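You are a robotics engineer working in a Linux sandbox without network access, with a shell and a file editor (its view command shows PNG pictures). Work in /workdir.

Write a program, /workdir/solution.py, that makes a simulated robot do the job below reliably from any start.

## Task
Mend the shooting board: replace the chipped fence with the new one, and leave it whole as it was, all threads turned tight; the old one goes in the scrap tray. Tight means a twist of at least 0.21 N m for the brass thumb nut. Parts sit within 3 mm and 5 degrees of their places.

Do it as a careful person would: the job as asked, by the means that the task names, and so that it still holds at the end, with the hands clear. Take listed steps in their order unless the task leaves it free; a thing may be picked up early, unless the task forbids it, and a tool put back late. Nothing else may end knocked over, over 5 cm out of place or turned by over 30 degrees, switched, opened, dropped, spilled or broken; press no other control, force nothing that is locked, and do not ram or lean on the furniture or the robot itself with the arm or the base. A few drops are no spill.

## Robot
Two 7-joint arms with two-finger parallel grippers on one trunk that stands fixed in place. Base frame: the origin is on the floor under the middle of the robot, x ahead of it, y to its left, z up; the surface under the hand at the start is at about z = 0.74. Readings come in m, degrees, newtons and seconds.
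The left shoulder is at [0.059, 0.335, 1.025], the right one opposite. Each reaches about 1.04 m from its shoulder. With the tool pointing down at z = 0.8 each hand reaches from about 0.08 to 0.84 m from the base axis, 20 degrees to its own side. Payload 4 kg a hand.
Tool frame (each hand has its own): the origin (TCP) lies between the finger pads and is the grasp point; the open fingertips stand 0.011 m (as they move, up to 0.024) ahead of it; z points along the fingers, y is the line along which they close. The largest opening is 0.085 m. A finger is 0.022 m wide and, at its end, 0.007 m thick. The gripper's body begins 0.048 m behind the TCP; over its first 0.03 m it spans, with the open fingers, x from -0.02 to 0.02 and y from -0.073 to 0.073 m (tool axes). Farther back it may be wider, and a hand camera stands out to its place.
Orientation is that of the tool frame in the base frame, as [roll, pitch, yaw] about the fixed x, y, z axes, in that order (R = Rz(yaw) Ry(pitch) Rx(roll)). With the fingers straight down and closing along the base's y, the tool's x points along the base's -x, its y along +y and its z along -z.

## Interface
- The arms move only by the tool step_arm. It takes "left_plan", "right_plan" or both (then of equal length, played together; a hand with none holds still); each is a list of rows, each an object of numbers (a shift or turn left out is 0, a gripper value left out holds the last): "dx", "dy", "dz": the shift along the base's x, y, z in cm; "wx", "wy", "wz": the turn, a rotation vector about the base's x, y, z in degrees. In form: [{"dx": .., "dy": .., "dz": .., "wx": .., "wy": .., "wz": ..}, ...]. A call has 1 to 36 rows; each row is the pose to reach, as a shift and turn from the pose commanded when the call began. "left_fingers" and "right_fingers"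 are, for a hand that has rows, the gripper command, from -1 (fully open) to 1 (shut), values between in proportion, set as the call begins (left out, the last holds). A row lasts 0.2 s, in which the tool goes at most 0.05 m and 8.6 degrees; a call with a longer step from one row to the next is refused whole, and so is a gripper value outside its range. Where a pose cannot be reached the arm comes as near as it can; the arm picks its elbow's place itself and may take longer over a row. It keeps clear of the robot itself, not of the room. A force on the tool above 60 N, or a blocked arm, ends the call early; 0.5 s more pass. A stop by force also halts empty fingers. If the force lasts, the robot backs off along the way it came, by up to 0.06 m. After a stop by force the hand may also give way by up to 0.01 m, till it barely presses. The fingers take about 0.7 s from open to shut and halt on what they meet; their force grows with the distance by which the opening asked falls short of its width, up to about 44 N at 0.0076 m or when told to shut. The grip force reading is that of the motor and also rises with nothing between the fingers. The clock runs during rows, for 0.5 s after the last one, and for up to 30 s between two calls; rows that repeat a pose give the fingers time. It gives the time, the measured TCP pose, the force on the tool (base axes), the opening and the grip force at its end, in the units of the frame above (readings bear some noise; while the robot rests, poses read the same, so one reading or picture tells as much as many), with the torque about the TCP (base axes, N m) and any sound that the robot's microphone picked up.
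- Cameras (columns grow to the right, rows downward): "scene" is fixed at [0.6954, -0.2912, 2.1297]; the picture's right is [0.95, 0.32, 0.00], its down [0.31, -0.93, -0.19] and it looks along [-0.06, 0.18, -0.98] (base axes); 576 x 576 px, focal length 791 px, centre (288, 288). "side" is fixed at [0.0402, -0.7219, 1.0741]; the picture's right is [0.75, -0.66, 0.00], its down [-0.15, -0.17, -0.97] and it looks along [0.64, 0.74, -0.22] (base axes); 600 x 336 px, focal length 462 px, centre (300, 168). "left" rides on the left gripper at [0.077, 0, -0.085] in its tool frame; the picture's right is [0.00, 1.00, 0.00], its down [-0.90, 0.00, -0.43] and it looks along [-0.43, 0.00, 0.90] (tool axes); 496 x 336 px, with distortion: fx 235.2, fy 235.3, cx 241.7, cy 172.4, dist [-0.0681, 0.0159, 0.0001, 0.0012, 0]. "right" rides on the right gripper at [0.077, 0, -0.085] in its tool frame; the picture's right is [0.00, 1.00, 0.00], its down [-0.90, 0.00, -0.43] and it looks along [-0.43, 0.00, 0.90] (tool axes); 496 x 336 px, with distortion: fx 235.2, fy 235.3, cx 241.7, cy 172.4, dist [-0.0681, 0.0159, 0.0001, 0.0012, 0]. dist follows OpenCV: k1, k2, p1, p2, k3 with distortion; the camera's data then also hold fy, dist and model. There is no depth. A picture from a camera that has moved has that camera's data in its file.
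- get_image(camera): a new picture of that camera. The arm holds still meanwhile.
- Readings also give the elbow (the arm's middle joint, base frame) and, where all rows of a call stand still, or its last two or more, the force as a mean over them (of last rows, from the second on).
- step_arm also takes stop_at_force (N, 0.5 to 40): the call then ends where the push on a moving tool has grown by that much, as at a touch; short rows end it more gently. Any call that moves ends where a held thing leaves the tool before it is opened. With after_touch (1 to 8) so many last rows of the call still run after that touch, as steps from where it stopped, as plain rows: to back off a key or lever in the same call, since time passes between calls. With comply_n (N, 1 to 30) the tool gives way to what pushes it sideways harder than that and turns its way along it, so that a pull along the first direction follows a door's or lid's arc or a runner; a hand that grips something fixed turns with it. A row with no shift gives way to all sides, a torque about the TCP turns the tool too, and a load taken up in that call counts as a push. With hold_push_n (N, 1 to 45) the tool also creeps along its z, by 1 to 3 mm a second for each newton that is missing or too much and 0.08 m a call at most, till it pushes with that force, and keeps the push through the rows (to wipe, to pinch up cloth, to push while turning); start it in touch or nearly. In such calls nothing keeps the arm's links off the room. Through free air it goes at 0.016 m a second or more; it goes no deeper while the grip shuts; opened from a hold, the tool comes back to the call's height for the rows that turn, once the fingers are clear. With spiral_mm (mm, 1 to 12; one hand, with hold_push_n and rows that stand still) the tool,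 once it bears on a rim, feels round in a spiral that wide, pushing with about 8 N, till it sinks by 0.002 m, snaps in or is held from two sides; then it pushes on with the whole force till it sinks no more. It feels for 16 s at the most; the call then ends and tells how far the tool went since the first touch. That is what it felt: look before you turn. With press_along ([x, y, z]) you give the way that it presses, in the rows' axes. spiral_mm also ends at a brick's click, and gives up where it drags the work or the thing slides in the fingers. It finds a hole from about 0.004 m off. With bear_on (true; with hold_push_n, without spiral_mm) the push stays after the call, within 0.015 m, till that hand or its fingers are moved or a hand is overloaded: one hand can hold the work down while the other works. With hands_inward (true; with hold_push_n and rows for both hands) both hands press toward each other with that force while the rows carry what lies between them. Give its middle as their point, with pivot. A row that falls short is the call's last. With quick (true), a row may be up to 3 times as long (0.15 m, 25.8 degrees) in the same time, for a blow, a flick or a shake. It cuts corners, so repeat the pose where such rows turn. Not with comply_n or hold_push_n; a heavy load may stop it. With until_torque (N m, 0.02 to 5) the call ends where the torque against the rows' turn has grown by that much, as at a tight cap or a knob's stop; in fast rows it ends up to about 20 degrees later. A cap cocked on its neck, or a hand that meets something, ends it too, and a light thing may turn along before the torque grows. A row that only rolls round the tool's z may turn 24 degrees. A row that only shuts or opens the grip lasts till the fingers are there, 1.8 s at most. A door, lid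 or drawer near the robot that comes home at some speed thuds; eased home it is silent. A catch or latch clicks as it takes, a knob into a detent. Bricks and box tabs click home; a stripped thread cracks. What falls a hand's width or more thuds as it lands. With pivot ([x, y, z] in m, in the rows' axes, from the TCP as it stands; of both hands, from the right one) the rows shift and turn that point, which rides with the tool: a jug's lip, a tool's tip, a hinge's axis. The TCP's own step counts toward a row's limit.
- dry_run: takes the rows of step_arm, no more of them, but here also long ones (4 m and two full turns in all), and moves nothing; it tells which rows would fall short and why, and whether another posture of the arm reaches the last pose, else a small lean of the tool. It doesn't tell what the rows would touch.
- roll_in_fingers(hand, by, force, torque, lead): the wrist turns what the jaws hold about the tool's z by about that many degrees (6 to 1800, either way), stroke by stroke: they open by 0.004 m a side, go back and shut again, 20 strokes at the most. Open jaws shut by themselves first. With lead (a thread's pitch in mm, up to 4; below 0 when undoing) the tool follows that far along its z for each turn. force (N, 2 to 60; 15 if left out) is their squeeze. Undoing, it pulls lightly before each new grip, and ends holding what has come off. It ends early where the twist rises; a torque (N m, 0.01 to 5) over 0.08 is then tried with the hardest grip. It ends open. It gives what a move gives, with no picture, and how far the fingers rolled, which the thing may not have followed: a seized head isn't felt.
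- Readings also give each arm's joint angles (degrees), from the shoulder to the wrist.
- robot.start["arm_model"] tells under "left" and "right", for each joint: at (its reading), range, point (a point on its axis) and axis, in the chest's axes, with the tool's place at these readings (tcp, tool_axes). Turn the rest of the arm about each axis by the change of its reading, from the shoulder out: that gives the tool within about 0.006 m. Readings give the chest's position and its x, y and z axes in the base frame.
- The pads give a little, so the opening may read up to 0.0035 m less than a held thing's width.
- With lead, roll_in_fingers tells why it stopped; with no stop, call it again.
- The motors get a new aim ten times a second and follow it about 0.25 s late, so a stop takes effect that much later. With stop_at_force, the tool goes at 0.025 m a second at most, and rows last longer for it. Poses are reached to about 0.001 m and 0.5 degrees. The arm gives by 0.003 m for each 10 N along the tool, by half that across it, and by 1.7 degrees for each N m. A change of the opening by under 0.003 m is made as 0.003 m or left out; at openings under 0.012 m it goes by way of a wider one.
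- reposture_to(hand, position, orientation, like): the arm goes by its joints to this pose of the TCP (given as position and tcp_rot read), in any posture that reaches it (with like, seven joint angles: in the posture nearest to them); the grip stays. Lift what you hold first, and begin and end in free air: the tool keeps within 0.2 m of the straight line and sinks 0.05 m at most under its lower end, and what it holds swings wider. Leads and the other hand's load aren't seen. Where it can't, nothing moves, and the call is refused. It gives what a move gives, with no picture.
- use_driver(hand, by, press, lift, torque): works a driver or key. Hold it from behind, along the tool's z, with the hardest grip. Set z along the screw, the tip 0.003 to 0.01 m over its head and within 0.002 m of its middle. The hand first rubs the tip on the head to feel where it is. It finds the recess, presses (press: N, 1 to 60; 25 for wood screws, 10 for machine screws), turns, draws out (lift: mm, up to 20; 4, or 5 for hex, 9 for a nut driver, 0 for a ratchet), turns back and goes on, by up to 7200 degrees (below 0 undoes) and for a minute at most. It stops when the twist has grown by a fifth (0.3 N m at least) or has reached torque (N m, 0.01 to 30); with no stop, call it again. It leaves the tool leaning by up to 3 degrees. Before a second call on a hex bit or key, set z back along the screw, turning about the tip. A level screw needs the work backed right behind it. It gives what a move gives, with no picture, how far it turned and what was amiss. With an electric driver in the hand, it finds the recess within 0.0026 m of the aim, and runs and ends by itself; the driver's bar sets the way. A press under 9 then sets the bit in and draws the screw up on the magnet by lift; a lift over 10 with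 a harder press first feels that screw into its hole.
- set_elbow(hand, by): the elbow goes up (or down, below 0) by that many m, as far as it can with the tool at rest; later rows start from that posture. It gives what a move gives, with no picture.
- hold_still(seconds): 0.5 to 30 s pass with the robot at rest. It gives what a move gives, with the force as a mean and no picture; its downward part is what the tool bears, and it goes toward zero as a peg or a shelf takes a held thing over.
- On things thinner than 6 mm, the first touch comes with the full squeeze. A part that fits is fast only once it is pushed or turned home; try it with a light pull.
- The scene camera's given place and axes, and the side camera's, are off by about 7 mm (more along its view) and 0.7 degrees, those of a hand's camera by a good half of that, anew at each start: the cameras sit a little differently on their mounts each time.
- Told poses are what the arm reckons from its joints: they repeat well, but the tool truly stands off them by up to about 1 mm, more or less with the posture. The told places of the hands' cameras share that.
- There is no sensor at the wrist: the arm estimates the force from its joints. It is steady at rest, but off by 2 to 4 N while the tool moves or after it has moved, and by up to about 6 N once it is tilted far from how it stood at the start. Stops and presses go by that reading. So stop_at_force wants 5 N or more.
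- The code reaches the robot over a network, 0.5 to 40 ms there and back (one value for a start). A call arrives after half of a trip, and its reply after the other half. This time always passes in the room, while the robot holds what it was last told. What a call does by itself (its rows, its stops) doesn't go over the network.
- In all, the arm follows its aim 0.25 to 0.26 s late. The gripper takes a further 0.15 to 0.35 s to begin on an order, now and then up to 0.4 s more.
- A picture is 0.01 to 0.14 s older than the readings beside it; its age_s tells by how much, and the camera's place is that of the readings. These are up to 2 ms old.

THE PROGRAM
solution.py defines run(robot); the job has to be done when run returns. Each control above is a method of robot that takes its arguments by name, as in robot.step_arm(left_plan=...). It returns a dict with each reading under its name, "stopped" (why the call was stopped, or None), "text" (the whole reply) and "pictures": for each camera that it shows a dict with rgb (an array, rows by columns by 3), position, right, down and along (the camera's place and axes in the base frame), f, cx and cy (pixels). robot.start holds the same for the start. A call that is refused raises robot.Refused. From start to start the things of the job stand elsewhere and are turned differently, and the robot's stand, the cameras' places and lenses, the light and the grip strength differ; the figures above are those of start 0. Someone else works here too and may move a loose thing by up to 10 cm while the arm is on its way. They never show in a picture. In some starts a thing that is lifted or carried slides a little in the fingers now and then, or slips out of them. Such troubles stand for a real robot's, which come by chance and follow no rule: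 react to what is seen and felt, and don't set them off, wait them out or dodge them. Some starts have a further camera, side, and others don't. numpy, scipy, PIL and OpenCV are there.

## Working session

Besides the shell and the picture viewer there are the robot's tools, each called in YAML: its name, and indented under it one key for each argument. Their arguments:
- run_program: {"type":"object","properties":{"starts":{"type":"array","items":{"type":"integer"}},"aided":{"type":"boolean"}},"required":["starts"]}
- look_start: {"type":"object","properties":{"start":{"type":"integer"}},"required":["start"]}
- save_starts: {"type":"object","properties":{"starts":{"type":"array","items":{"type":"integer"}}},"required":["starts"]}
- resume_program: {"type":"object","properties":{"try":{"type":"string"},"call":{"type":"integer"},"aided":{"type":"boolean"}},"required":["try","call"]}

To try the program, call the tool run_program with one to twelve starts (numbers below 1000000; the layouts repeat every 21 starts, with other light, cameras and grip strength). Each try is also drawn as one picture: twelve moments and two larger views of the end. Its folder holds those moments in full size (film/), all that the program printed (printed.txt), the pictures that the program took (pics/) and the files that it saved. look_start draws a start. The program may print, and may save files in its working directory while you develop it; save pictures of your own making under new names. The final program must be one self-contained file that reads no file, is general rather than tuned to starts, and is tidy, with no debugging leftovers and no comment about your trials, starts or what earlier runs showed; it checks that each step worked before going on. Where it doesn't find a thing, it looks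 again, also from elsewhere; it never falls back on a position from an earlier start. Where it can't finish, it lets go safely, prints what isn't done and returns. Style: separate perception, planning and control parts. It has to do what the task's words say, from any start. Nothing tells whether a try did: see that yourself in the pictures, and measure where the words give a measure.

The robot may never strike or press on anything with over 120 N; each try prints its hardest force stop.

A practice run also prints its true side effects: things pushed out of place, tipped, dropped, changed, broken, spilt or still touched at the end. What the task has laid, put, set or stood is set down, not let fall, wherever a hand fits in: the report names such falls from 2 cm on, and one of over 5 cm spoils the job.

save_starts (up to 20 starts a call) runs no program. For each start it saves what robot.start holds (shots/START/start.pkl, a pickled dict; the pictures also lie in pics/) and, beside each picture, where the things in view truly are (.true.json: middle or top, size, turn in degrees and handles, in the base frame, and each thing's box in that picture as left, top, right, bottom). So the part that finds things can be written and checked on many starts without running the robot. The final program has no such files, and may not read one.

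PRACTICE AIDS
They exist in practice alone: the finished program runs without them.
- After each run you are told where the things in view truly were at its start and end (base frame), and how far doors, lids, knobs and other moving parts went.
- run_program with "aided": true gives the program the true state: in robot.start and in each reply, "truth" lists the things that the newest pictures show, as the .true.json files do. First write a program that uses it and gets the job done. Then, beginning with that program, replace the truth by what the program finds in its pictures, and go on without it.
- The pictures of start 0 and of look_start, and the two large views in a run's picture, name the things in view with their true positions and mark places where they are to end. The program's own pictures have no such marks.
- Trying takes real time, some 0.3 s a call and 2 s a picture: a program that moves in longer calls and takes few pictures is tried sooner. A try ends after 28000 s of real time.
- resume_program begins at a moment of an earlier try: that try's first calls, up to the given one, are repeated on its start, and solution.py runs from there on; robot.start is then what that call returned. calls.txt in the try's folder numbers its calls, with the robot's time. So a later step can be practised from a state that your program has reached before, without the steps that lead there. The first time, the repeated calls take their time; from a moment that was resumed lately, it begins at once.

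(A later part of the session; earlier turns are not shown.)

```bash
cd /workdir && cat src/p1_geometry.py src/p2_perception.py
```

```text
"""Mend a shooting board: swap its chipped fence for the new one and tighten the thumb nuts again.

The file has five parts: geometry, perception (pictures to poses), planning (poses to hand paths),
control (hand paths to robot calls) and the job itself. Lengths are in metres, angles in degrees.
"""
import contextlib
import functools
import itertools

import cv2
import numpy as np
from scipy.optimize import least_squares
from scipy.spatial import ConvexHull
from scipy.spatial.transform import Rotation

# ======================================================================================================
# Geometry
# ======================================================================================================
# A pose is a 4 x 4 matrix. A thing's frame lies in the middle of its underside, z up, x along a fence.

TABLE_Z = 0.74
UP = np.array([0.0, 0.0, 1.0])


def pose(position=(0, 0, 0), rotation=None):
    matrix = np.eye(4)
    matrix[:3, 3] = position
    if rotation is not None:
        matrix[:3, :3] = rotation.as_matrix()
    return matrix


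def spin(axis, angle):
    return pose(rotation=Rotation.from_euler(axis, angle, degrees=True))


def level(x, y, z, yaw=0.0):
    return pose((x, y, z)) @ spin("z", yaw)


def inverse(frame):
    return np.linalg.inv(frame)


def place_of(frame):
    return frame[:3, 3].copy()


def tilt_of(frame):
    return np.degrees(np.arccos(np.clip(frame[2, 2], -1, 1)))


def bearing(direction):
    return np.degrees(np.arctan2(direction[1], direction[0]))


def yaw_of(frame):
    return bearing(frame[:, 0])


def wrap(angle, period=360.0):
    return (angle + period / 2) % period - period / 2


def transform(frame, points):
    return np.asarray(points) @ frame[:3, :3].T + frame[:3, 3]


def difference(frame, origin):
    """Shift and rotation vector, in base axes, that lead from origin to frame."""
    turn = Rotation.from_matrix(frame[:3, :3] @ origin[:3, :3].T).as_rotvec(degrees=True)
    return np.concatenate([frame[:3, 3] - origin[:3, 3], turn])


def is_near(frame, other, distance, angle=180):
    step = difference(frame, other)
    return np.linalg.norm(step[:3]) < distance and np.linalg.norm(step[3:]) <= angle


def displaced(frame, step):
    """The frame after a shift and a turn about its own origin, both in base axes."""
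    moved = frame.copy()
    moved[:3, 3] += step[:3]
    if len(step) == 6:
        moved[:3, :3] = Rotation.from_rotvec(step[3:], degrees=True).as_matrix() @ frame[:3, :3]
    return moved


def raised(frame, height):
    return displaced(frame, UP * height)


def rectangle(x0, x1, y0, y1):
    return np.array([[x0, y0], [x1, y0], [x1, y1], [x0, y1]])


def oblong(length, width):
    return rectangle(-length / 2, length / 2, -width / 2, width / 2)


def circle(radius, centre=(0, 0), corners=24):
    angles = np.linspace(0, 2 * np.pi, corners, endpoint=False)
    return np.column_stack([np.cos(angles), np.sin(angles)]) * radius + centre


def turned_about(frame, point, rotation):
    """A frame with this rotation in which a point, given in the frame's own axes, stays where it is."""
    return pose(transform(frame, point)) @ rotation @ pose(-np.asarray(point))


def pivot_of(start, end, angle):
    """The point, seen from above, about which a turn by angle leads from one pose to the other."""
    turn = spin("z", angle)[:2, :2]
    return np.linalg.solve(np.eye(2) - turn, end[:2, 3] - turn @ start[:2, 3])


def half_planes(polygon):
    """Outward normals and offsets of the sides of a counter-clockwise convex polygon."""
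    outward = (np.roll(polygon, -1, axis=0) - polygon)[:, ::-1] * (1, -1)
    outward /= np.linalg.norm(outward, axis=1)[:, None]
    return outward, (outward * polygon).sum(axis=1)


class Slab:
    """An upright convex prism. One without a colour is a bore or a mark, of which only the rims show.

    weight is how much its edges count when it is looked for in a picture.
    """

    def __init__(self, polygon, bottom, top, colour=None, weight=1.0):
        self.polygon, self.bottom, self.top, self.colour, self.weight = polygon, bottom, top, colour, weight
        self.corners = np.array([(*corner, z) for z in (bottom, top) for corner in polygon])
        outward, offsets = half_planes(polygon)
        self.normals = np.vstack([np.column_stack([outward, np.zeros(len(outward))]), UP, -UP])
        self.offsets = np.concatenate([offsets, [top, -bottom]])

    def edges(self):
        """Each edge's start and run, the normals of the two faces that meet in it and their runs from it."""
        count, rise = len(self.polygon), UP * (self.top - self.bottom)
        feet, breadth = self.corners[:count], np.ptp(self.polygon, axis=0).min()
        for index, foot in enumerate(feet):
            run, side = feet[(index + 1) % count] - foot, self.normals[index]
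            for start, cap, wall in ((foot, -UP, rise), (foot + rise, UP, -rise)):
                yield start, run, (cap, side if self.colour else cap), (-side * breadth, wall)
            if self.colour:
                yield foot, rise, (self.normals[(index - 1) % count], side), (feet[index - 1] - foot, run)

    def blocks(self, eye, points, margin):
        """Which lines of sight from eye to points pass through the slab, grown by margin."""
        rate = (points - eye) @ self.normals.T
        rate[np.abs(rate) < 1e-12] = 1e-12
        crossing = (self.offsets + margin - self.normals @ eye) / rate
        enter = np.where(rate < 0, crossing, 0.0).max(axis=1)
        leave = np.where(rate > 0, crossing, 1.0).min(axis=1)
        return np.maximum(enter, 0.0) < np.minimum(leave, 1.0)


class Shape:
    """Slabs, with points sampled along their edges."""

    def __init__(self, slabs, spacing):
        self.solids = [slab for slab in slabs if slab.colour]
        self.corners = np.vstack([slab.corners for slab in self.solids])
        samples = []
        for slab in slabs:
            for start, run, faces, spans in slab.edges():
                length = np.linalg.norm(run)
                count = max(1, round(length / spacing))
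                samples += [(start + run * (index + 0.5) / count, run / length, faces, spans, slab.weight,
                             slab.colour or "") for index in range(count)]
        self.points, self.tangents, self.faces, self.spans, self.weights, self.colours = map(np.array, zip(*samples))
        self.sharp = (self.faces[:, 0] * self.faces[:, 1]).sum(axis=1) < 0.5
        self.rounded = ~self.sharp & (self.colours != "")

    def blocks(self, frame, eye, points, margin):
        to_local = inverse(frame)
        eye, points = transform(to_local, eye), transform(to_local, points)
        return np.any([slab.blocks(eye, points, margin) for slab in self.solids], axis=0)


class Terrain:
    """The heights of the table and of things on it, given as (kind, pose) pairs, as seen from above."""

    def __init__(self, things):
        self.plateaus = []
        for kind, frame in things:
            for slab in kind.shape.solids:
                corners = transform(frame, slab.corners)
                flat = np.unique(corners[:, :2].round(4), axis=0)
                outline = flat[ConvexHull(flat).vertices]
                self.plateaus.append((flat.min(axis=0), flat.max(axis=0), *half_planes(outline), corners[:, 2].max()))

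    def heights(self, points, margin=0.0):
        """The greatest height within margin of each point."""
        flat, heights = np.asarray(points)[:, :2], np.full(len(points), TABLE_Z)
        for low, high, outward, offsets, top in self.plateaus:
            near = np.flatnonzero(((flat > low - margin) & (flat < high + margin)).all(axis=1))
            near = near[(flat[near] @ outward.T < offsets + margin).all(axis=1)]
            heights[near] = np.maximum(heights[near], top)
        return heights

    def rise_for(self, points, margin):
        """How far points must rise to be above everything within margin; negative if they are."""
        return (self.heights(points, margin) - points[:, 2]).max()


# ======================================================================================================
# Perception
# ======================================================================================================

# Surfaces as log brightness, log red/green and log green/blue, each less that of the table top.
PALETTE = {
    "table": (0.0, 0.0, 0.0),
    "wood": (0.75, 0.165, 0.34),
    "white": (1.05, 0.02, 0.06),
    "pale": (1.05, 0.08, 0.20),
    "grey": (0.25, 0.07, 0.14),
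    "brown": (0.0, 0.30, 0.25),
    "brass": (0.4, 0.23, 0.72),
    "red": (0.1, 0.85, 0.07),
}
GLARING = ("wood", "white", "pale", "brass")    # bright or shiny enough to be overexposed
GAMMA = 2.2
PALETTE_SPREAD = np.array([0.4, 0.05, 0.07])
WORK_AREA = ((0.15, 1.05), (-0.75, 0.6))
STUD_SPAN = 0.10
STUD_LINE = (0.03, -0.07)    # the middle between the studs, in the board's frame
STUD_TOP = 0.082
BOARD_TOP = 0.032
TRAY_FLOOR = 0.006
PITCH = 0.00125
COLLAR = 0.006               # height of the narrow collar under a thumb nut's head
NUT_TILTS = (0, 46, 90, 180)    # a nut rests upright, on collar and rim, on its rim or upside down


class Kind:
    """A kind of thing: its size and shape, and the turn after which it looks the same (0 if round).

    falls are the attitudes, besides the upright one, in which it is looked for after a fall.
    """

    def __init__(self, name, size, slabs, period, falls=(), middle=None, spacing=0.004):
        self.name, self.period, self.falls = name, period, falls
        self.length, self.width, self.height = size
        self.middle = UP * (middle or self.height / 2)
        self.shape = Shape(slabs, spacing)

    def resting(self, x, y, z, attitude):
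        """The pose in this attitude with its middle over (x, y) and its lowest point at z."""
        frame = pose((x, y, 0)) @ attitude @ pose(-self.middle)
        return raised(frame, z - self.lowest_z(frame))

    def lowest_z(self, frame):
        return transform(frame, self.shape.corners)[:, 2].min()


def drilled_block(name, size, colour):
    holes = [Slab(circle(0.0046, (x, 0), 16), 0, size[2]) for x in (-STUD_SPAN / 2, STUD_SPAN / 2)]
    falls = [spin("y", pitch) @ spin("x", roll) for pitch in (0, -12, 12, -25, 25) for roll in (0, 90, -35, 35)]
    return Kind(name, size, [Slab(oblong(*size[:2]), 0, size[2], colour)] + holes, 180, falls[1:], spacing=0.003)


def thumb_nut():
    slabs = [Slab(circle(0.0149), COLLAR, 0.017, "brass"), Slab(circle(0.009, corners=16), 0, COLLAR, "brass", 0.6),
             Slab(circle(0.0044, corners=16), 0, 0.017)]
    falls = [spin("y", 180)] + [spin("z", yaw) @ spin("y", tilt)
                                for tilt in NUT_TILTS[1:3] for yaw in range(0, 360, 30)]
    return Kind("thumb nut", (0.0293, 0.0293, 0.017), slabs, 0, falls, middle=0.0115)


def shooting_board():
    runway = Slab(rectangle(-0.12, -0.06, -0.165, 0.165), 0, 0.02, "white", 0.1)
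    deck = Slab(rectangle(-0.06, 0.12, -0.165, 0.165), 0, BOARD_TOP, "wood")
    studs = [Slab(circle(0.004, np.add(STUD_LINE, (x, 0)), 8), BOARD_TOP, STUD_TOP, "grey", 0)
             for x in (-STUD_SPAN / 2, STUD_SPAN / 2)]
    screws = [Slab(circle(0.004, (x, y), 10), BOARD_TOP, BOARD_TOP, weight=0.5)
              for x in (-0.04, 0.10) for y in (-0.145, 0.145)]
    return Kind("shooting board", (0.24, 0.33, BOARD_TOP), [runway, deck, *studs, *screws], 360)


def scrap_tray():
    walls = [oblong(0.23, 0.007) + (0, side * 0.0565) for side in (-1, 1)]
    walls += [oblong(0.007, 0.106) + (side * 0.1115, 0) for side in (-1, 1)]
    floor = Slab(oblong(0.23, 0.12), 0, TRAY_FLOOR, "red", 0.1)
    return Kind("scrap tray", (0.23, 0.12, 0.032), [floor] + [Slab(wall, 0, 0.032, "red") for wall in walls], 180)


BOARD, TRAY, NUT = shooting_board(), scrap_tray(), thumb_nut()
OLD_FENCE = drilled_block("chipped fence", (0.178, 0.038, 0.024), "grey")
NEW_FENCE = drilled_block("new fence", (0.178, 0.038, 0.024), "pale")
BAR = drilled_block("clamping bar", (0.144, 0.026, 0.014), "brown")


def fingertip(opening):
    """How far the fingertips stand ahead of the TCP; they swing forward as they close."""
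    return np.sqrt(0.0573 ** 2 - (opening / 2 - 0.0054) ** 2) - 0.0328


def finger_slabs(opening):
    """Generous boxes round both fingers, in the tool frame."""
    gap, tip = opening / 2, fingertip(opening)
    slabs = []
    for depth, inner, outer, back, front in ((0.011, gap, gap + 0.008, tip - 0.038, tip),
                                             (0.008, gap + 0.004, gap + 0.019, -0.06, tip - 0.014),
                                             (0.019, gap / 2 + 0.005, gap + 0.013, -0.08, tip - 0.042),
                                             (0.014, gap, gap + 0.036, -0.06, tip - 0.047),
                                             (0.014, gap, 0.075, -0.09, tip - 0.058)):
        slabs += [Slab(rectangle(-depth, depth, inner, outer), back, front),
                  Slab(rectangle(-depth, depth, -outer, -inner), back, front)]
    return slabs


def coolest_dim_tone(tones):
    """The tone of the table top, which is dim and cooler in colour than anything on it."""
    dim = tones[(tones[..., 0] > np.log(35)) & (tones[..., 0] < np.log(110))]
    if not len(dim):
        return np.array([np.log(60), 0, 0])
    warmth = dim[:, 1] + dim[:, 2]
    return np.median(dim[warmth < np.percentile(warmth, 15) + 0.1], axis=0)


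class View:
    """A picture and its camera. For a hand's camera, tool and opening tell where the fingers are.

    Colours are judged against the table's; where the picture shows too little of it, against table_tone.
    """

    def __init__(self, picture, mount=np.eye(4), tool=None, opening=None, table_tone=None):
        self.rgb = picture["rgb"].astype(np.float32)
        self.told = pose(picture["position"])
        axes = np.column_stack([picture["right"], picture["down"], picture["along"]])
        self.told[:3, :3] = Rotation.from_matrix(axes).as_matrix()
        self.camera = self.told @ mount
        self.focal = np.array([picture["f"], picture.get("fy", picture["f"])])
        self.centre = np.array([picture["cx"], picture["cy"]]) - 0.5
        self.distortion = picture.get("dist", (0, 0, 0, 0, 0))
        self.tool, self.opening = tool, opening
        red, green, blue = np.moveaxis((self.rgb / 255) ** GAMMA, 2, 0)    # blur moves no edge in linear light
        self.opponent = np.dstack([(red + green + blue) / 3, red - green, (red + green) / 2 - blue])
        smooth = cv2.GaussianBlur(self.rgb, (0, 0), 1.0) + 4
        tones = np.log(np.dstack([smooth.mean(axis=2), smooth[..., 0] / smooth[..., 1],
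                                  smooth[..., 1] / smooth[..., 2]]))
        self.table_tone = coolest_dim_tone(tones)
        if table_tone is not None and (self.table_tone - table_tone)[1:].sum() > 0.06:
            self.table_tone = table_tone
        errors = np.array([(tones - self.table_tone - tone) / PALETTE_SPREAD for tone in PALETTE.values()])
< truncated lines 347-348 >
...  errors[glare] = np.maximum(errors[glare], 0) * (0, 1, 1)    # glare only ever takes colour away
        misfits = (errors ** 2).sum(axis=3)
        self.masks = dict(zip(PALETTE, misfits - misfits.min(axis=0) < 1.0))

    def project(self, points):
        local = transform(inverse(self.camera), points)
        depth = np.maximum(local[:, 2], 1e-3)
        x, y = np.clip(local[:, 0] / depth, -2, 2), np.clip(local[:, 1] / depth, -2, 2)
        k1, k2, p1, p2, k3 = self.distortion
        r2 = x * x + y * y
        radial = 1 + r2 * (k1 + r2 * (k2 + r2 * k3))
        return np.column_stack([x * radial + 2 * p1 * x * y + p2 * (r2 + 2 * x * x),
                                y * radial + 2 * p2 * x * y + p1 * (r2 + 2 * y * y)]) * self.focal + self.centre

    def sees(self, points, others=(), border=4):
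        """Which points lie in the picture, hidden neither by the fingers nor by others, (kind, pose) pairs."""
        pixels, eye = self.project(points), place_of(self.camera)
        seen = np.all((pixels > border) & (pixels < np.array(self.rgb.shape[1::-1]) - 1 - border), axis=1)
        if self.tool is not None and seen.any():
            to_tool = inverse(self.tool)
            local = transform(to_tool, points[seen])
            seen[seen] = ~np.any([slab.blocks(transform(to_tool, eye), local, 0.001)
                                  for slab in finger_slabs(self.opening)], axis=0)
        for kind, frame in others:
            seen &= ~kind.shape.blocks(frame, eye, points, 0.0015)
        return seen

    def colour_at(self, points, colour, others=()):
        """For each point 1 if it has the colour, -1 if it has another, 0 if it cannot be seen."""
        seen = self.sees(points, others, border=1)
        column, row = np.rint(self.project(points[seen])).astype(int).T
        votes = np.zeros(len(points), np.float32)
        votes[seen] = 2.0 * self.masks[colour][row, column] - 1
        return votes

    def edge_offsets(self, pixels, normals, darkening, reach):
        """Distance along each normal to the likeliest edge within reach pixels; NaN where there is none.

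        Where darkening is set, only edges count that get darker along the normal.
        """
        steps = np.arange(-reach - 2, reach + 2.01, 0.5)
        tangents = normals[:, ::-1] * (1, -1)
        profiles = 0
        for aside in (-1, 0, 1):
            grid = ((pixels + aside * tangents)[:, None] + steps[:, None] * normals[:, None]).astype(np.float32)
            profiles = profiles + cv2.remap(self.opponent, grid[..., 0], grid[..., 1], cv2.INTER_CUBIC,
                                            borderMode=cv2.BORDER_REPLICATE) / 3
        slope = (profiles[:, 3:-1] + profiles[:, 4:] - profiles[:, 1:-3] - profiles[:, :-4]) / 3
        to_grey_levels = 255 / GAMMA * np.maximum(profiles[..., 0].mean(axis=1), 0.005) ** (1 / GAMMA - 1)
        strength = np.linalg.norm(slope, axis=2) * to_grey_levels[:, None]
        strength[darkening[:, None] & (slope[..., 0] > 0)] = 0
        before, here, after = strength[:, :-2], strength[:, 1:-1], strength[:, 2:]
        steps = steps[3:-3]
        merit = np.where((here > before) & (here >= after) & (here > 3.0),
                         np.sqrt(here) * np.exp(-(steps / reach) ** 2), 0)
        rows, best = np.arange(len(pixels)), merit.argmax(axis=1)
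        before, here, after = before[rows, best], here[rows, best], after[rows, best]
        offsets = steps[best] + 0.25 * (after - before) / np.maximum(2 * here - before - after, 1e-6)
        return np.where(merit[rows, best] > 0, offsets, np.nan)


class Fit:
    """A fitted pose and its covariance, with the shares of its lengthwise and crosswise outline that lie on
    edges, of its lit faces that have the thing's colour and of its surroundings that have it too."""

    def __init__(self, frame, covariance=np.eye(6), supports=(0.0,), colour=0.0, spill=0.0):
        self.frame, self.covariance, self.colour, self.spill = frame, covariance, colour, spill
        self.support, self.lengthwise_support = min(supports), supports[0]
        self.good = self.support > (0.6 if colour > 0.5 else 0.8)
        self.merit = self.support + 0.5 * (colour - spill)


class Outline:
    """The edge points of a thing that a camera sees, with their pixels, image normals and weights.

    At creases, which shiny brass has not, a shaded face lies beyond the edge along the normal.
    """

    def __init__(self, view, kind, frame, others):
        shape, eye = kind.shape, place_of(view.camera)
        facing = np.einsum("nfk,nk->nf", shape.faces, transform(inverse(frame), eye) - shape.points) > 0
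        keep = facing.any(axis=1) & ~(shape.rounded & facing.all(axis=1)) & (shape.weights > 0)
        points = transform(frame, shape.points[keep])
        keep[keep] = view.sees(points, others) & ~shape.blocks(frame, eye, points, -0.0003)
        facing, sharp, spans = facing[keep], shape.sharp[keep], shape.spans[keep] @ frame[:3, :3].T
        self.points = transform(frame, shape.points[keep])
        self.pixels = view.project(self.points)
        tangents = view.project(self.points + 1e-4 * shape.tangents[keep] @ frame[:3, :3].T) - self.pixels
        normals = tangents[:, ::-1] * (-1, 1) / np.maximum(np.linalg.norm(tangents, axis=1), 1e-9)[:, None]
        breadths = np.column_stack([((view.project(self.points + spans[:, face]) - self.pixels) * normals).sum(axis=1)
                                    for face in (0, 1)])
        upness = shape.faces[keep] @ frame[2, :3]
        lit = facing & (upness > 0.4)
        blurred = sharp & (facing & (np.abs(breadths) > 0.4) & (np.abs(breadths) < 3)).any(axis=1)
        self.weights = shape.weights[keep] * np.where(lit.any(axis=1), 1, 0.3) * np.where(blurred, 0.1, 1)
        self.creases = facing.all(axis=1) & (np.ptp(upness, axis=1) > 0.6) & (np.abs(breadths) >= 3).all(axis=1) \
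            & (shape.colours[keep] != "brass")
        shaded = breadths[np.arange(len(breadths)), upness.argmin(axis=1)]
        self.normals = normals * np.where(shaded < 0, -1, 1)[:, None]
        self.lengthwise = np.abs(shape.tangents[keep, 0]) > 0.7
        self._kind, self._frame, self._keep, self._lit = kind, frame, keep, lit & sharp[:, None]

    def colour_shares(self, view, others):
        """The shares of the lit faces and of the background next to them that have the thing's colours."""
        shape, frame, eye = self._kind.shape, self._frame, place_of(view.camera)
        rows, faces = np.nonzero(self._lit)
        index = np.flatnonzero(self._keep)[rows]
        inside = transform(frame, shape.points[index] + 0.15 * shape.spans[index, faces])
        beside = transform(frame, shape.points[index] + 0.004 * shape.faces[index, 1 - faces])
        free = ~shape.blocks(frame, eye, eye + 2 * (beside - eye), 0.002)
        shares = []
        for spots, colours in ((inside, shape.colours[index]), (beside[free], shape.colours[index][free])):
            votes = np.concatenate([[]] + [view.colour_at(spots[colours == colour], colour, others)
                                           for colour in set(colours)])
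            shares.append((votes > 0).sum() / max((votes != 0).sum(), 4))
        return shares


def fit_pose(view, kind, guess, spread, others=(), reaches=(10, 7, 5, 3, 2, 2)):
    """Move a thing from guess until its outline lies on the picture's edges.

    spread is how far the guess may be off: along and about the thing's own x, y and z.
    """
    axes = np.kron(np.eye(2), guess[:3, :3].T)
    prior = axes.T @ np.diag(1 / np.square(spread)) @ axes
    frame = guess
    for reach in reaches:
        outline = Outline(view, kind, frame, others)
        points, weights = outline.points, outline.weights
        if len(points) < 12:
            return Fit(frame)
        offsets = view.edge_offsets(outline.pixels, outline.normals, outline.creases, reach)
        found, offsets = np.isfinite(offsets), np.nan_to_num(offsets)
        pull = np.column_stack([((view.project(points + 1e-5 * axis) - outline.pixels) * outline.normals).sum(axis=1)
                                for axis in np.eye(3)]) / 1e-5
        jacobian = np.hstack([pull, np.radians(np.cross(points - place_of(frame), pull))])
        step, strayed = np.zeros(6), difference(frame, guess)
        for scale in (reach / 2, reach / 4, reach / 6):
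            trust = found * weights / (1 + ((offsets - jacobian @ step) / scale) ** 2) ** 2 / (reach / 3) ** 2
            covariance = np.linalg.inv(jacobian.T @ (trust[:, None] * jacobian) + prior)
            step = covariance @ (jacobian.T @ (trust * offsets) - prior @ strayed)
        frame = displaced(frame, step)
    on_edge = found & (np.abs(offsets - jacobian @ step) < 0.9)
    groups = (outline.lengthwise, ~outline.lengthwise) if kind.period else (weights > 0,)
    supports = [weights[on_edge & group].sum() / max(weights[group].sum(), 6.0) for group in groups]
    return Fit(frame, covariance, supports, *outline.colour_shares(view, others))


def best_fit(fits):
    return max(fits, key=lambda fit: fit.merit, default=Fit(None))


def likely_places(view, kind, top, others, count=3):
    """Positions and yaws, best first, where the colours at this height match a thing seen from above."""
    cell = 0.004 if kind.width > 0.1 else 0.002
    xs, ys = np.arange(*WORK_AREA[0], cell), np.arange(*WORK_AREA[1], cell)
    grid = np.stack(np.meshgrid(xs, ys, [top], indexing="ij"), axis=-1).reshape(-1, 3)
    slabs = [slab for slab in kind.shape.solids if slab.weight > 0]
    eye, votes = place_of(view.camera), {}
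    for colour in {slab.colour for slab in slabs}:
        vote = view.colour_at(grid, colour)
        for other, frame in others:
            if other.length == kind.length:    # its like is not to be taken for it
                vote[vote > 0] *= ~other.shape.blocks(frame, eye, eye + 2 * (grid[vote > 0] - eye), 0.002)
        votes[colour] = vote.reshape(len(xs), len(ys))
    half = int(np.hypot(kind.length, kind.width) / 2 / cell) + 6
    best, best_yaw = np.full((len(xs), len(ys)), -np.inf), np.zeros((len(xs), len(ys)))
    for yaw in np.arange(0, max(kind.period, 1), 5.0):
        score = 0
        for colour, vote in votes.items():
            inside = np.zeros((2 * half + 1, 2 * half + 1), np.uint8)
            for slab in slabs:
                corners = slab.polygon @ spin("z", yaw)[:2, :2].T / cell + half
                if slab.colour == colour:
                    cv2.fillConvexPoly(inside, np.rint(corners[:, ::-1] * 16).astype(np.int32), 1, shift=4)
            around = cv2.dilate(inside, np.ones((9, 9), np.uint8)) - inside
            kernel = (inside / inside.sum() - 0.5 * around / around.sum()).astype(np.float32)
            score = score + cv2.filter2D(vote, -1, kernel, borderType=cv2.BORDER_CONSTANT) / len(votes)
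        best_yaw[score > best] = yaw
        best = np.maximum(best, score)
    places = []
    while len(places) < count and best.max() > max(0.1, 0.6 * places[0][2] if places else 0):
        i, j = np.unravel_index(best.argmax(), best.shape)
        places.append((np.array([xs[i], ys[j], top]), best_yaw[i, j], best.max()))
        best[np.hypot(*np.meshgrid(xs - xs[i], ys - ys[j], indexing="ij")) < max(kind.width, kind.length / 2)] = 0
    return [place[:2] for place in places]


def settled(kind, frame):
    """The fitted pose, put exactly into an attitude of rest if it is near one."""
    if kind is NUT:
        tilt = min(NUT_TILTS + (tilt_of(frame),), key=lambda rest: abs(rest - tilt_of(frame)) - 14 * (rest in NUT_TILTS))
        return turned_about(frame, kind.middle, spin("z", bearing(frame[:, 2])) @ spin("y", tilt))
    yaw, pitch, roll = Rotation.from_matrix(frame[:3, :3]).as_euler("ZYX", degrees=True)
    if abs(pitch) < 2 and abs(wrap(roll, 90)) < 8 or not kind.falls:
        pitch, roll = 0, roll - wrap(roll, 90)
    return turned_about(frame, kind.middle, spin("z", yaw) @ spin("y", pitch) @ spin("x", wrap(roll + 1, 180) - 1))


def grounded(kind, frame, eye, terrain):
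    """The fitted pose, slid along the line of sight onto what bears the thing if that is near."""
    rise = terrain.rise_for(transform(frame, kind.shape.points), -0.002)
    sight = transform(frame, kind.middle) - eye
    return displaced(frame, sight * rise / sight[2]) if abs(rise) < 0.004 else frame


def discover(view, kind, others):
    """Search a picture for a thing, wherever and however it may lie. Returns the best fit."""
    eye, terrain = place_of(view.camera), Terrain(others)
    turn = 15 if kind is NUT else 6 if kind.falls else 1
    spread = (0.008, 0.008, 0.008, turn, turn, max(turn, 4))
    spots = []
    for point, yaw in likely_places(view, kind, TABLE_Z + kind.height + 0.015 * bool(kind.falls), others):
        for height in (0, BOARD_TOP, 0.056, STUD_TOP)[:4 if kind.falls else 1]:
            x, y, _ = eye + (point - eye) * (TABLE_Z + height + kind.height - eye[2]) / (point[2] - eye[2])
            if terrain.heights([(x, y)], kind.length / 2)[0] > TABLE_Z + height - 0.015:
                spots.append((x, y, TABLE_Z + height, yaw))
    fits = []
    for attitudes in ([np.eye(4)], kind.falls):
        guesses = [kind.resting(x, y, z, spin("z", yaw) @ attitude) for x, y, z, yaw in spots for attitude in attitudes]
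        trials = [(fit_pose(view, kind, guess, spread, others), guess) for guess in guesses]
        trials.sort(key=lambda trial: -trial[0].lengthwise_support)
        fits += [fit for fit, _ in trials]
        fits += [fit_pose(view, kind, guess @ pose((share * kind.length, 0, 0)), spread, others)
                 for _, guess in trials[:3] for share in (-0.08, -0.04, 0.04, 0.08)]
        if best_fit(fits).support > 0.9 and best_fit(fits).colour > 0.8:
            break
    return best_fit(fit for fit in fits if fit.colour > 0.5)


def calibrate_mount(views, fits):
    """How a hand's camera really sits, from the board's fitted pose in views from several sides.

    Returns the correction to the camera's told pose, the board's pose and the largest misfit left.
    """
    noise = np.diag(np.repeat([0.0005, 0.1], 3) ** 2)
    sightings = [(view.told, inverse(view.camera) @ fit.frame, np.linalg.cholesky(9 * fit.covariance + noise))
                 for view, fit in zip(views, fits)]

    def unpack(values):
        return displaced(np.eye(4), values[:6]), level(values[6], values[7], TABLE_Z, values[8])

    def misfits(values):
        mount, board = unpack(values)
        errors = [np.linalg.solve(spread, difference(told @ mount @ seen, board)) for told, seen, spread in sightings]
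        return np.concatenate(errors + [values[:6] / np.repeat([0.005, 0.5], 3)])

    first = best_fit(fits).frame
    start = np.concatenate([np.zeros(6), first[:2, 3], [yaw_of(first)]])
    result = least_squares(misfits, start, x_scale=[0.001] * 3 + [0.1] * 3 + [0.001, 0.001, 0.1], loss="soft_l1",
                           f_scale=2)
    return *unpack(result.x), np.abs(result.fun[:-6]).max()
```

```bash
cd /workdir && cat src/p3_planning.py src/p4_control.py
```

```text
# ======================================================================================================
# Planning
# ======================================================================================================
# A hand's heading is the direction of its camera side. It is kept near the direction away from the
# shoulder, where the last joint has room both ways. Leaning tips the fingers toward the heading, which
# brings the wrist back within reach. A grip is the tool's pose in the frame of what it holds.

CLEAR_Z = TABLE_Z + 0.107    # nothing on the board stands higher
GRIP_DEPTH = 0.016           # from the TCP to the middle of what the pads touch
GRIP_SINK = 0.009            # how far the fingertips reach below a thing's middle, where there is room
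LEANS = (0, 8, 15, 25, -20, 40, 55, 68)


def tool_pose(point, heading, lean=0.0):
    """The tool pointing down with its grip at point."""
    return level(*point, heading) @ spin("y", -lean) @ spin("x", 180) @ pose((0, 0, -GRIP_DEPTH))


def heading_of(tool):
    return bearing(tool[:, 1]) + 90


def tool_round(point, heading, lean, width, sink=GRIP_SINK):
    """The tool pose with the pads on both sides of a point and their lowest corner sink below it."""
    reach = (fingertip(width) - GRIP_DEPTH) * np.cos(np.radians(lean)) + 0.011 * np.sin(np.radians(abs(lean)))
    return tool_pose(point + UP * (reach - sink), heading, lean)


@functools.lru_cache(maxsize=None)
def _hand_points(millimetres):
    body = [Slab(oblong(0.04, 0.146), -0.078, -0.048), Slab(oblong(0.08, 0.1), -0.14, -0.078),
            Slab(oblong(0.1, 0.1), -0.3, -0.14), Slab(rectangle(0.04, 0.1, -0.045, 0.045), -0.11, -0.07)]
    grids = []
    for slabs, spacing in ((finger_slabs(millimetres / 1000), 0.008), (body[:1], 0.01), (body[1:], 0.025)):
        for slab in slabs:
            ticks = [np.linspace(low, high, int(np.ceil((high - low) / spacing)) + 1)
                     for low, high in zip(slab.corners.min(axis=0), slab.corners.max(axis=0))]
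            grids.append(np.stack(np.meshgrid(*ticks), axis=-1).reshape(-1, 3))
    return np.vstack(grids)


def hand_points(*openings):
    """Points that fill the fingers at these openings, the gripper's body and its camera, in the tool frame."""
    return np.vstack([_hand_points(round(opening * 1000)) for opening in openings])


class Arm:
    """What one arm can reach."""

    def __init__(self, start, name):
        model = start["arm_model"][name]
        chest = pose(start["chest position"])
        chest[:3, :3] = np.array(start["chest axes"]).T
        self.shoulder, elbow, wrist = transform(chest, model["point"])[[1, 3, 5]]
        self.span = np.linalg.norm(elbow - self.shoulder) + np.linalg.norm(wrist - elbow) - 0.02
        self.wrist_to_tcp = np.linalg.norm(transform(chest, model["tcp"]) - wrist)
        self.roll_sign = -np.sign(np.dot(model["axis"][6], model["tool_axes"][2]))

    def reaches(self, tool):
        wrist = transform(tool, (0, 0, -self.wrist_to_tcp))
        across = max(0.0, 0.15 - wrist[1] * np.sign(self.shoulder[1]))    # the trunk is in the way there
        return wrist[0] > 0.15 + min(0.8 * across, 0.2) and 0.3 < np.linalg.norm(wrist - self.shoulder) <= self.span

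    def can_work(self, tool):
        """Whether the arm can come down to this pose with room to spare in its last joint."""
        return abs(self.twist(tool)) < 155 and self.reaches(tool) and self.reaches(raised(tool, 0.06))

    def within_reach(self, tool):
        """The tool pose, leant toward the shoulder as far as is needed to reach it with room to rise."""
        axis = spin("z", self.azimuth(tool))[:3, 1]
        leant = (displaced(tool, np.concatenate([np.zeros(3), -angle * axis])) for angle in range(40))
        return next((other for other in leant if self.reaches(raised(other, 0.04))), tool)

    def azimuth(self, frame):
        return bearing(place_of(frame) - self.shoulder)

    def twist(self, tool):
        """How far the hand is turned from the direction away from the shoulder."""
        return wrap(heading_of(tool) - self.azimuth(tool))

    def handiest(self, kind, frame, grip):
        """Of the poses in which a thing looks the same as at frame, the one that twists the wrist least."""
        twist = self.twist(frame @ grip)
        period = kind.period or (0 if abs(frame[2, 2]) > 0.99 else 360)
        turn = spin("z", (wrap(twist, period) if period else 0.0) - twist)
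        return turned_about(frame, kind.middle, turn @ pose(-place_of(frame)) @ frame)

    def viewpoint(self, kind, frame, distance):
        """A tool pose that points at a thing from this distance, or from as near as the arm gets."""
        azimuth = self.azimuth(frame)
        along = azimuth + wrap(yaw_of(frame) - azimuth, 180) if kind.period else azimuth
        stances = [(along, lean, 0) for lean in (0, 8, 15, 25)] + [(azimuth, lean, 0) for lean in (15, 25, 40)]
        stances += [(azimuth, 55, farther) for farther in (0, 0.05, 0.1, 0.2)]
        tools = (tool_pose(transform(frame, kind.middle), heading, lean) @ pose((0, 0, -distance - farther))
                 for heading, lean, farther in stances)
        return next((tool for tool in tools if self.reaches(tool)), None)

    def strokes_for(self, frame):
        """The lean and grip for turning a nut at this pose, and how far the hand can swing either way."""
        for lean in (0, 15, 25):
            grip = tool_round(NUT.middle, 0, lean, NUT.width)
            middle = self.handiest(NUT, frame, grip)
            swings = [swing for swing in range(45, 121, 5)
                      if self.reaches(raised(middle, 0.01) @ spin("z", swing) @ grip)]
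            if swings and self.can_work(middle @ grip):
                return lean, grip, max(swings)
        return None


def has_room(arm, tool, width, terrain, margin=0.002):
    """Whether a hand that holds something this wide can be at this pose and let go there."""
    return arm.can_work(tool) and terrain.rise_for(transform(tool, hand_points(width + 0.01)), margin) < 0.002


def tool_to_place(arm, kind, frame, grip, width, terrain):
    """A tool pose that sets a held thing down at this pose or at one that looks the same; None if there is none."""
    tools = (place @ grip for place in (arm.handiest(kind, frame, grip), frame))
    return next((tool for tool in tools if has_room(arm, tool, width, terrain)), None)


class Grasp:
    """A way to take a thing: the tool's pose and lean, the opening before and after, and the grip it gives."""

    def __init__(self, tool, lean, opening, width, frame, awkwardness):
        self.tool, self.lean, self.opening, self.width, self.awkwardness = tool, lean, opening, width, awkwardness
        self.grip = inverse(frame) @ tool


def sides_to_grip(arm, kind, frame):
    """Headings with which the fingers close on a thing's sides, each with its pose and width once squeezed."""
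    if kind is NUT and abs(frame[2, 2]) > 0.99:
        tilt = spin("y", 0 if frame[2, 2] > 0 else 180)
        return [(heading, turned_about(frame, kind.middle, spin("z", heading) @ tilt), kind.width)
                for heading in arm.azimuth(frame) + np.arange(-120, 121, 15)]
    heading, width = bearing(frame[:, 2]), kind.width
    if kind is not NUT:
        heading, pitch, roll = Rotation.from_matrix(frame[:3, :3]).as_euler("ZYX", degrees=True)
        roll = round(roll / 90) * 90
        frame = turned_about(frame, kind.middle, spin("z", heading) @ spin("y", pitch) @ spin("x", roll))
        width = kind.height if roll % 180 else kind.width
    return [(heading, frame, width), (heading + 180, frame, width)]


def grasps(arm, kind, frame, terrain):
    """The ways in which a thing can be taken where it lies. Deep, upright grips about its middle are handiest."""
    shares, leans = ((0, 0.12, -0.12), LEANS) if kind is NUT else ((0, 0.12, -0.12, 0.27, -0.27), LEANS[:-1])
    for (slack, cramp), share, lean, (heading, squeezed, width) in itertools.product(
            ((0.018, 0), (0.008, 2)), shares, leans, sides_to_grip(arm, kind, frame)):
        tool = tool_round(transform(squeezed, kind.middle + (share * kind.length, 0, 0)), heading, lean, width)
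        if arm.can_work(tool):
            opening = np.ptp(transform(frame, kind.shape.corners) @ tool[:3, 1]) + slack
            rise = max(0.0, terrain.rise_for(transform(tool, hand_points(opening, width)), 0.0015) + 0.0025)
            if rise <= GRIP_SINK:
                awkwardness = abs(arm.twist(tool)) / 70 + abs(share) * 12 + abs(lean) / 20 + rise / 0.002 + cramp
                yield Grasp(raised(tool, rise), lean, opening, width, squeezed, awkwardness)


def better_attitudes(kind, frame):
    """Attitudes in which to set a thing down, best first, so that it is no worse off than at frame.

    A nut comes upright by quarter turns. A block on its side is leant over until it falls flat.
    """
    if kind is NUT:
        return [spin("y", tilt) for tilt in (0, 90, 180) if tilt < tilt_of(frame) + 50]
    return [spin("x", roll) for roll in (0, 50, -50)]


def free_spots(kind, terrain, board, wish):
    """Level poses on the deck or on the table before it, nearest to a point first, with room around them."""
    offsets = np.mgrid[-30:31, -40:41].reshape(2, -1).T * 0.015
    footing = np.column_stack([oblong(max(0.8 * kind.length, 0.05), 0.05), np.zeros(4)])
    for x, y in wish[:2] + offsets[np.argsort(np.linalg.norm(offsets, axis=1))]:
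        z = terrain.heights([(x, y)])[0]
        spot = level(x, y, z, yaw_of(board))
        if 0.29 < x - kind.length / 2 and x + kind.length / 2 < board[0, 3] + 0.13 and abs(y - board[1, 3]) < 0.42 \
                and min(z - TABLE_Z, abs(z - TABLE_Z - BOARD_TOP)) < 0.003 \
                and terrain.heights(transform(spot, footing)).min() > z - 0.002 \
                and terrain.rise_for(transform(spot, kind.shape.points), 0.02) < 0.002:
            yield spot


def turning_spots(arm, terrain, spots):
    """Those spots, each with a heading, at which the hand can lean far enough to give a nut a quarter turn."""
    for spot in spots:
        for twist in (60, 90, 30, -60):
            station = level(*place_of(spot), arm.azimuth(spot) + twist)
            if all(has_room(arm, station @ tool_round(UP * 0.014, 0, lean, NUT.width), 0.045, terrain, 0.02)
                   for lean in (-20, 70, 25)):
                yield station
                break


def drag_for(arm, kind, frame, terrain):
    """A tool pose with the shut fingers on a thing's top, and a shift that takes it to where it can be gripped."""
    top = np.append(transform(frame, kind.middle)[:2], transform(frame, kind.shape.corners)[:, 2].max())
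    headings = [heading for heading, _, _ in sides_to_grip(arm, kind, frame)] + [arm.azimuth(frame)]
    tools = (tool_round(top, heading, lean, 0, 0) for lean in (0, 15, 25, 40, 55) for heading in headings)
    tool = next((tool for tool in tools if has_room(arm, tool, -0.01, terrain, 0.001)), None)
    for distance, angle in itertools.product((0.04, 0.08, 0.2), range(0, 360, 30)) if tool is not None else ():
        shift = spin("z", arm.azimuth(frame) + 180 + angle)[:3, 0] * distance
        way = [displaced(frame, shift * share) for share in (0.2, 0.6, 1)]
        if all(abs(terrain.rise_for(transform(place, kind.shape.points), -0.002)) < 0.004 for place in way) \
                and all(any(grasps(arm, kind, place, terrain)) for place in way[1:]):
            return tool, shift
    return None


def straight_path(start, goal, step=0.04, turn_step=8.0, swing=None):
    """Tool poses along a line; swing is the change of heading where the short way round is not meant."""
    if swing is None:
        swing = wrap(heading_of(goal) - heading_of(start))
    rest = difference(displaced(goal, [0, 0, 0, 0, 0, -swing]), start)
    rows = int(np.ceil(max(np.linalg.norm(rest[:3]) / step,
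                           (abs(swing) + np.linalg.norm(rest[3:])) / turn_step, 1)))
    return [displaced(displaced(start, rest * share), [0, 0, 0, 0, 0, swing * share])
            for share in np.arange(1, rows + 1) / rows]


def arched_path(stations, needs, sag):
    """Tool poses that follow stations, rising in steps to the heights that these need and sinking after them.

    With sag they keep as low as the lower end; without, no lower than the stations.
    """
    needs = np.maximum(needs, min(stations[0][2, 3], stations[-1][2, 3]))
    needs = np.minimum(np.maximum.accumulate(needs), np.maximum.accumulate(needs[::-1])[::-1])
    path = [stations[0]]
    for before, after, need in zip(stations, stations[1:], np.maximum(needs[:-1], needs[1:])):
        corner, end = (raised(tool, need - tool[2, 3]) if sag or need > tool[2, 3] else tool
                       for tool in (before, after))
        if abs(corner[2, 3] - path[-1][2, 3]) > 0.005:
            path += straight_path(path[-1], corner, 0.02)
        path += straight_path(path[-1], end, 0.045, 8.4)
    return path[1:]


def screw_path(start, centre, angle, rise=0.0, turn_step=8.0):
    """Tool poses that turn by angle about the upright through centre, rising evenly."""
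    rows = max(1, int(np.ceil(abs(angle) / turn_step)))
    return [level(centre[0], centre[1], rise * share, angle * share) @ pose((-centre[0], -centre[1], 0)) @ start
            for share in np.arange(1, rows + 1) / rows]


def spiral_path(start, radius, pitch=0.0005, step=0.0007):
    """Tool poses in a widening spiral at one height, with small twists, to find holes by feel."""
    path = []
    for row in range(1, int(np.pi * radius ** 2 / pitch / step) + 2):
        angle = np.sqrt(4 * np.pi * row * step / pitch)
        size = pitch * angle / (2 * np.pi)
        twist = np.degrees(size / STUD_SPAN) * np.sin(row)
        path.append(displaced(start, np.array([size * np.cos(angle), size * np.sin(angle), 0, 0, 0, twist])))
    return path + [start]


# ======================================================================================================
# Control
# ======================================================================================================

class Trouble(Exception):
    """A step did not work; a fresh attempt may."""


class FellShort(Trouble):
    """A hand did not get to the end of its way."""


class Hand:
    """One arm with its gripper and camera. frame is the measured tool pose, aim the commanded one.

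    surroundings(thing) gives the terrain without that thing.
    """

    ROW_KEYS = ("dx", "dy", "dz", "wx", "wy", "wz")
    FULL_OPENING = 0.085
    BERTH = 0.016

    def __init__(self, robot, name, surroundings):
        self.robot, self.name, self.surroundings = robot, name, surroundings
        self.arm = Arm(robot.start, name)
        self._read(robot.start)
        self.aim = self.frame
        self.mount, self.calibrated, self.table_tone = np.eye(4), False, None
        self.load, self.width, self.shortfalls = None, 0.0, 0

    def _read(self, reply):
        def reading(key):
            return reply[f"{self.name}_{key}"]

        self.frame = pose(reading("position"), Rotation.from_euler("xyz", reading("tcp_rot"), degrees=True))
        self.opening, self.joints = reading("opening"), np.array(reading("joint angles"))
        self.force, self.torque = np.array(reading("force")), np.array(reading("ft_torque"))

    def look(self):
        picture = self.robot.get_image(camera=self.name)["pictures"][self.name]
        view = View(picture, self.mount, self.frame, self.opening, self.table_tone)
        self.table_tone = view.table_tone
        return view

    def holds(self):
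        return -0.004 < self.opening - self.width < 0.003

    def presses(self):
        return np.linalg.norm(self.force) > 8

    def lag(self):
        """How far the tool stays above where it was sent."""
        return self.frame[2, 3] - self.aim[2, 3]

    def relaxed(self):
        """The commanded pose, moved sideways to where the tool is."""
        return displaced(self.aim, difference(self.frame, self.aim)[:3] * (1, 1, 0))

    def follow(self, path, opening=None, **options):
        """Run along a path of tool poses. Returns False if the move ended early or fell short."""
        if opening is not None:
            options[f"{self.name}_fingers"] = float(np.clip(1 - 2 * opening / self.FULL_OPENING, -1, 1))
        finished = True
        while path and finished:
            part, path = path[:36], path[36:]
            rows = [dict(zip(self.ROW_KEYS, map(float, difference(frame, self.aim) * np.repeat([100, 1], 3))))
                    for frame in part]
            reply = self.robot.step_arm(**{f"{self.name}_plan": rows}, **options)
            self._read(reply)
            finished = not reply["stopped"] and is_near(self.frame, part[-1], 0.008, 5)
            held_back = not reply["stopped"] and self.presses()
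            self.aim = part[-1] if finished or held_back else self._stop_on([self.aim] + part)
        if self.load is not None and not self.holds():
            dropped, self.load = self.load, None
            dropped.lose()
            raise Trouble(f"the {dropped.kind.name} left the fingers")
        return finished

    def _stop_on(self, path):
        """After a stop the commanded pose lies on the path, as far along as the tool got."""
        def distance(frame):
            return np.linalg.norm(difference(frame, self.frame) * np.repeat([1, 0.001], 3))

        end = min(range(len(path)), key=lambda index: distance(path[index]))
        nearby = [displaced(path[end], difference(neighbour, path[end]) * share)
                  for neighbour in path[max(end - 1, 0):end + 2] for share in np.linspace(0, 1, 21)]
        nearest = min(nearby, key=distance)
        return nearest if distance(nearest) < 0.003 else self.frame

    def move(self, goal, step=0.04, **options):
        return self.follow(straight_path(self.aim, goal, step) + [goal], **options)

    def set_fingers(self, opening):
        self.follow([self.aim], opening)

    def back_off(self, distance):
        self.move(self.aim @ pose((0, 0, -distance)), step=0.015)

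    def _clearing(self, opening=None):
        """A function that tells how far a tool pose must rise for the hand and its load to pass over things.

        A long load gets more room, since an end of it may dip.
        """
        terrain, load = self.surroundings(self.load), self.load
        bodies = [(hand_points(self.opening, opening or self.opening), self.BERTH)]
        if load is not None:
            bodies.append((transform(load.local, load.kind.shape.points), self.BERTH + 0.1 * load.kind.length))
        return lambda tool: max(terrain.rise_for(transform(tool, points), self.BERTH) + room for points, room in bodies)

    def above(self, tool, opening=None):
        """The tool pose, raised if need be so that the hand and its load are clear of everything."""
        return raised(tool, max(0.0, self._clearing(opening)(tool)))

    def travel(self, goal, opening=None):
        """Go as near above goal as is clear, over everything between, turning the way the last joint allows.

        A load is carried low, so that it cannot fall far; the empty hand goes high on all but short ways.
        In the free air at the end, aim is set right by the measured pose.
        """
        by_joint = self.arm.azimuth(self.aim) + self.arm.roll_sign * self.joints[6]
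        heading = by_joint + wrap(heading_of(self.aim) - by_joint)
        swing = self.arm.azimuth(goal) + self.arm.twist(goal) - heading
        rise_for, goal, loaded = self._clearing(opening), self.above(goal, opening), self.load is not None
        line = straight_path(self.aim, goal, 0.02 if loaded else 0.04, swing=swing)
        stations = [self.aim, *map(self.arm.within_reach, line[:-1]), goal]
        needs = np.array([tool[2, 3] + rise_for(tool) for tool in stations])
        if not loaded and np.linalg.norm(difference(goal, self.aim)[:2]) > 0.05:
            needs = np.maximum(needs, CLEAR_Z + fingertip(0))
        path = arched_path(stations, needs, sag=loaded)
        if not self.follow(path + straight_path(path[-1], goal, 0.02), opening) or self.presses():
            if self.presses():
                self.move(displaced(self.frame, 0.025 * self.force / np.linalg.norm(self.force)), step=0.01)
            self.shortfalls += 1
            raise FellShort(f"the {self.name} hand did not get to where it was sent")
        self.aim = displaced(goal, difference(self.frame, goal) * (0.5 if is_near(self.frame, goal, 0.003, 2) else 1))

    def unwind(self, goal, joints):
        """Rise well clear of the table and go to goal by the joints, into the posture nearest to these angles."""
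        self.move(raised(self.aim, goal[2, 3] - self.aim[2, 3]))
        if self.frame[2, 3] < CLEAR_Z + 0.08:
            raise FellShort(f"the {self.name} hand cannot rise")
        orientation = Rotation.from_matrix(goal[:3, :3]).as_euler("xyz", degrees=True)
        self._read(self.robot.reposture_to(hand=self.name, position=place_of(goal).tolist(),
                                           orientation=orientation.tolist(), like=list(joints)))
        self.aim = self.frame

    def grip(self, width):
        """Close the fingers; tells whether something this wide is between them."""
        self.width = width
        self.set_fingers(0.0)
        return self.holds()

    def release(self):
        """Open the fingers a little; what they held then lies where it is."""
        if self.load is not None:
            self.load.put_at(self.load.frame)
            self.load = None
        self.set_fingers(self.width + 0.011)

    def ease_down(self, depth):
        """Go down in small steps so that nothing is pressed hard. Returns False if the way is blocked."""
        floor = self.aim[2, 3] - depth
        while self.aim[2, 3] > floor + 1e-6:
            self.follow([raised(self.aim, -min(0.0015, self.aim[2, 3] - floor))])
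            if self.lag() > 0.0017:
                return False
        return True

    def touch_down(self, floor):
        """Go down, to the pose floor at most, until the hand is borne up; tells whether it is.

        The force reading alone can stop the hand in mid-air, so the touch is proved by small steps.
        """
        self.move(floor, step=0.003, stop_at_force=6)
        return not self.ease_down(self.aim[2, 3] - floor[2, 3] + 0.003)

    def feel_round(self, radius):
        """Move in a spiral while pressing lightly, until the load sinks; tells whether it did."""
        height, path = self.frame[2, 3], spiral_path(raised(self.aim, self.lag() - 0.0027), radius)
        for index in range(0, len(path), 5):
            self.follow(path[index:index + 5])
            if self.frame[2, 3] < height - 0.001:
                self.follow([self.relaxed()])
                return True
        return False

    def comes_up(self):
        """Pull gently; tells whether the load follows. If it does not, the pull is taken off again."""
        start, height = self.aim, self.frame[2, 3]
        self.move(raised(start, 0.004 + self.lag()), step=0.002)
        if self.frame[2, 3] - height > 0.002:
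            return True
        self.move(start)
        return False
```

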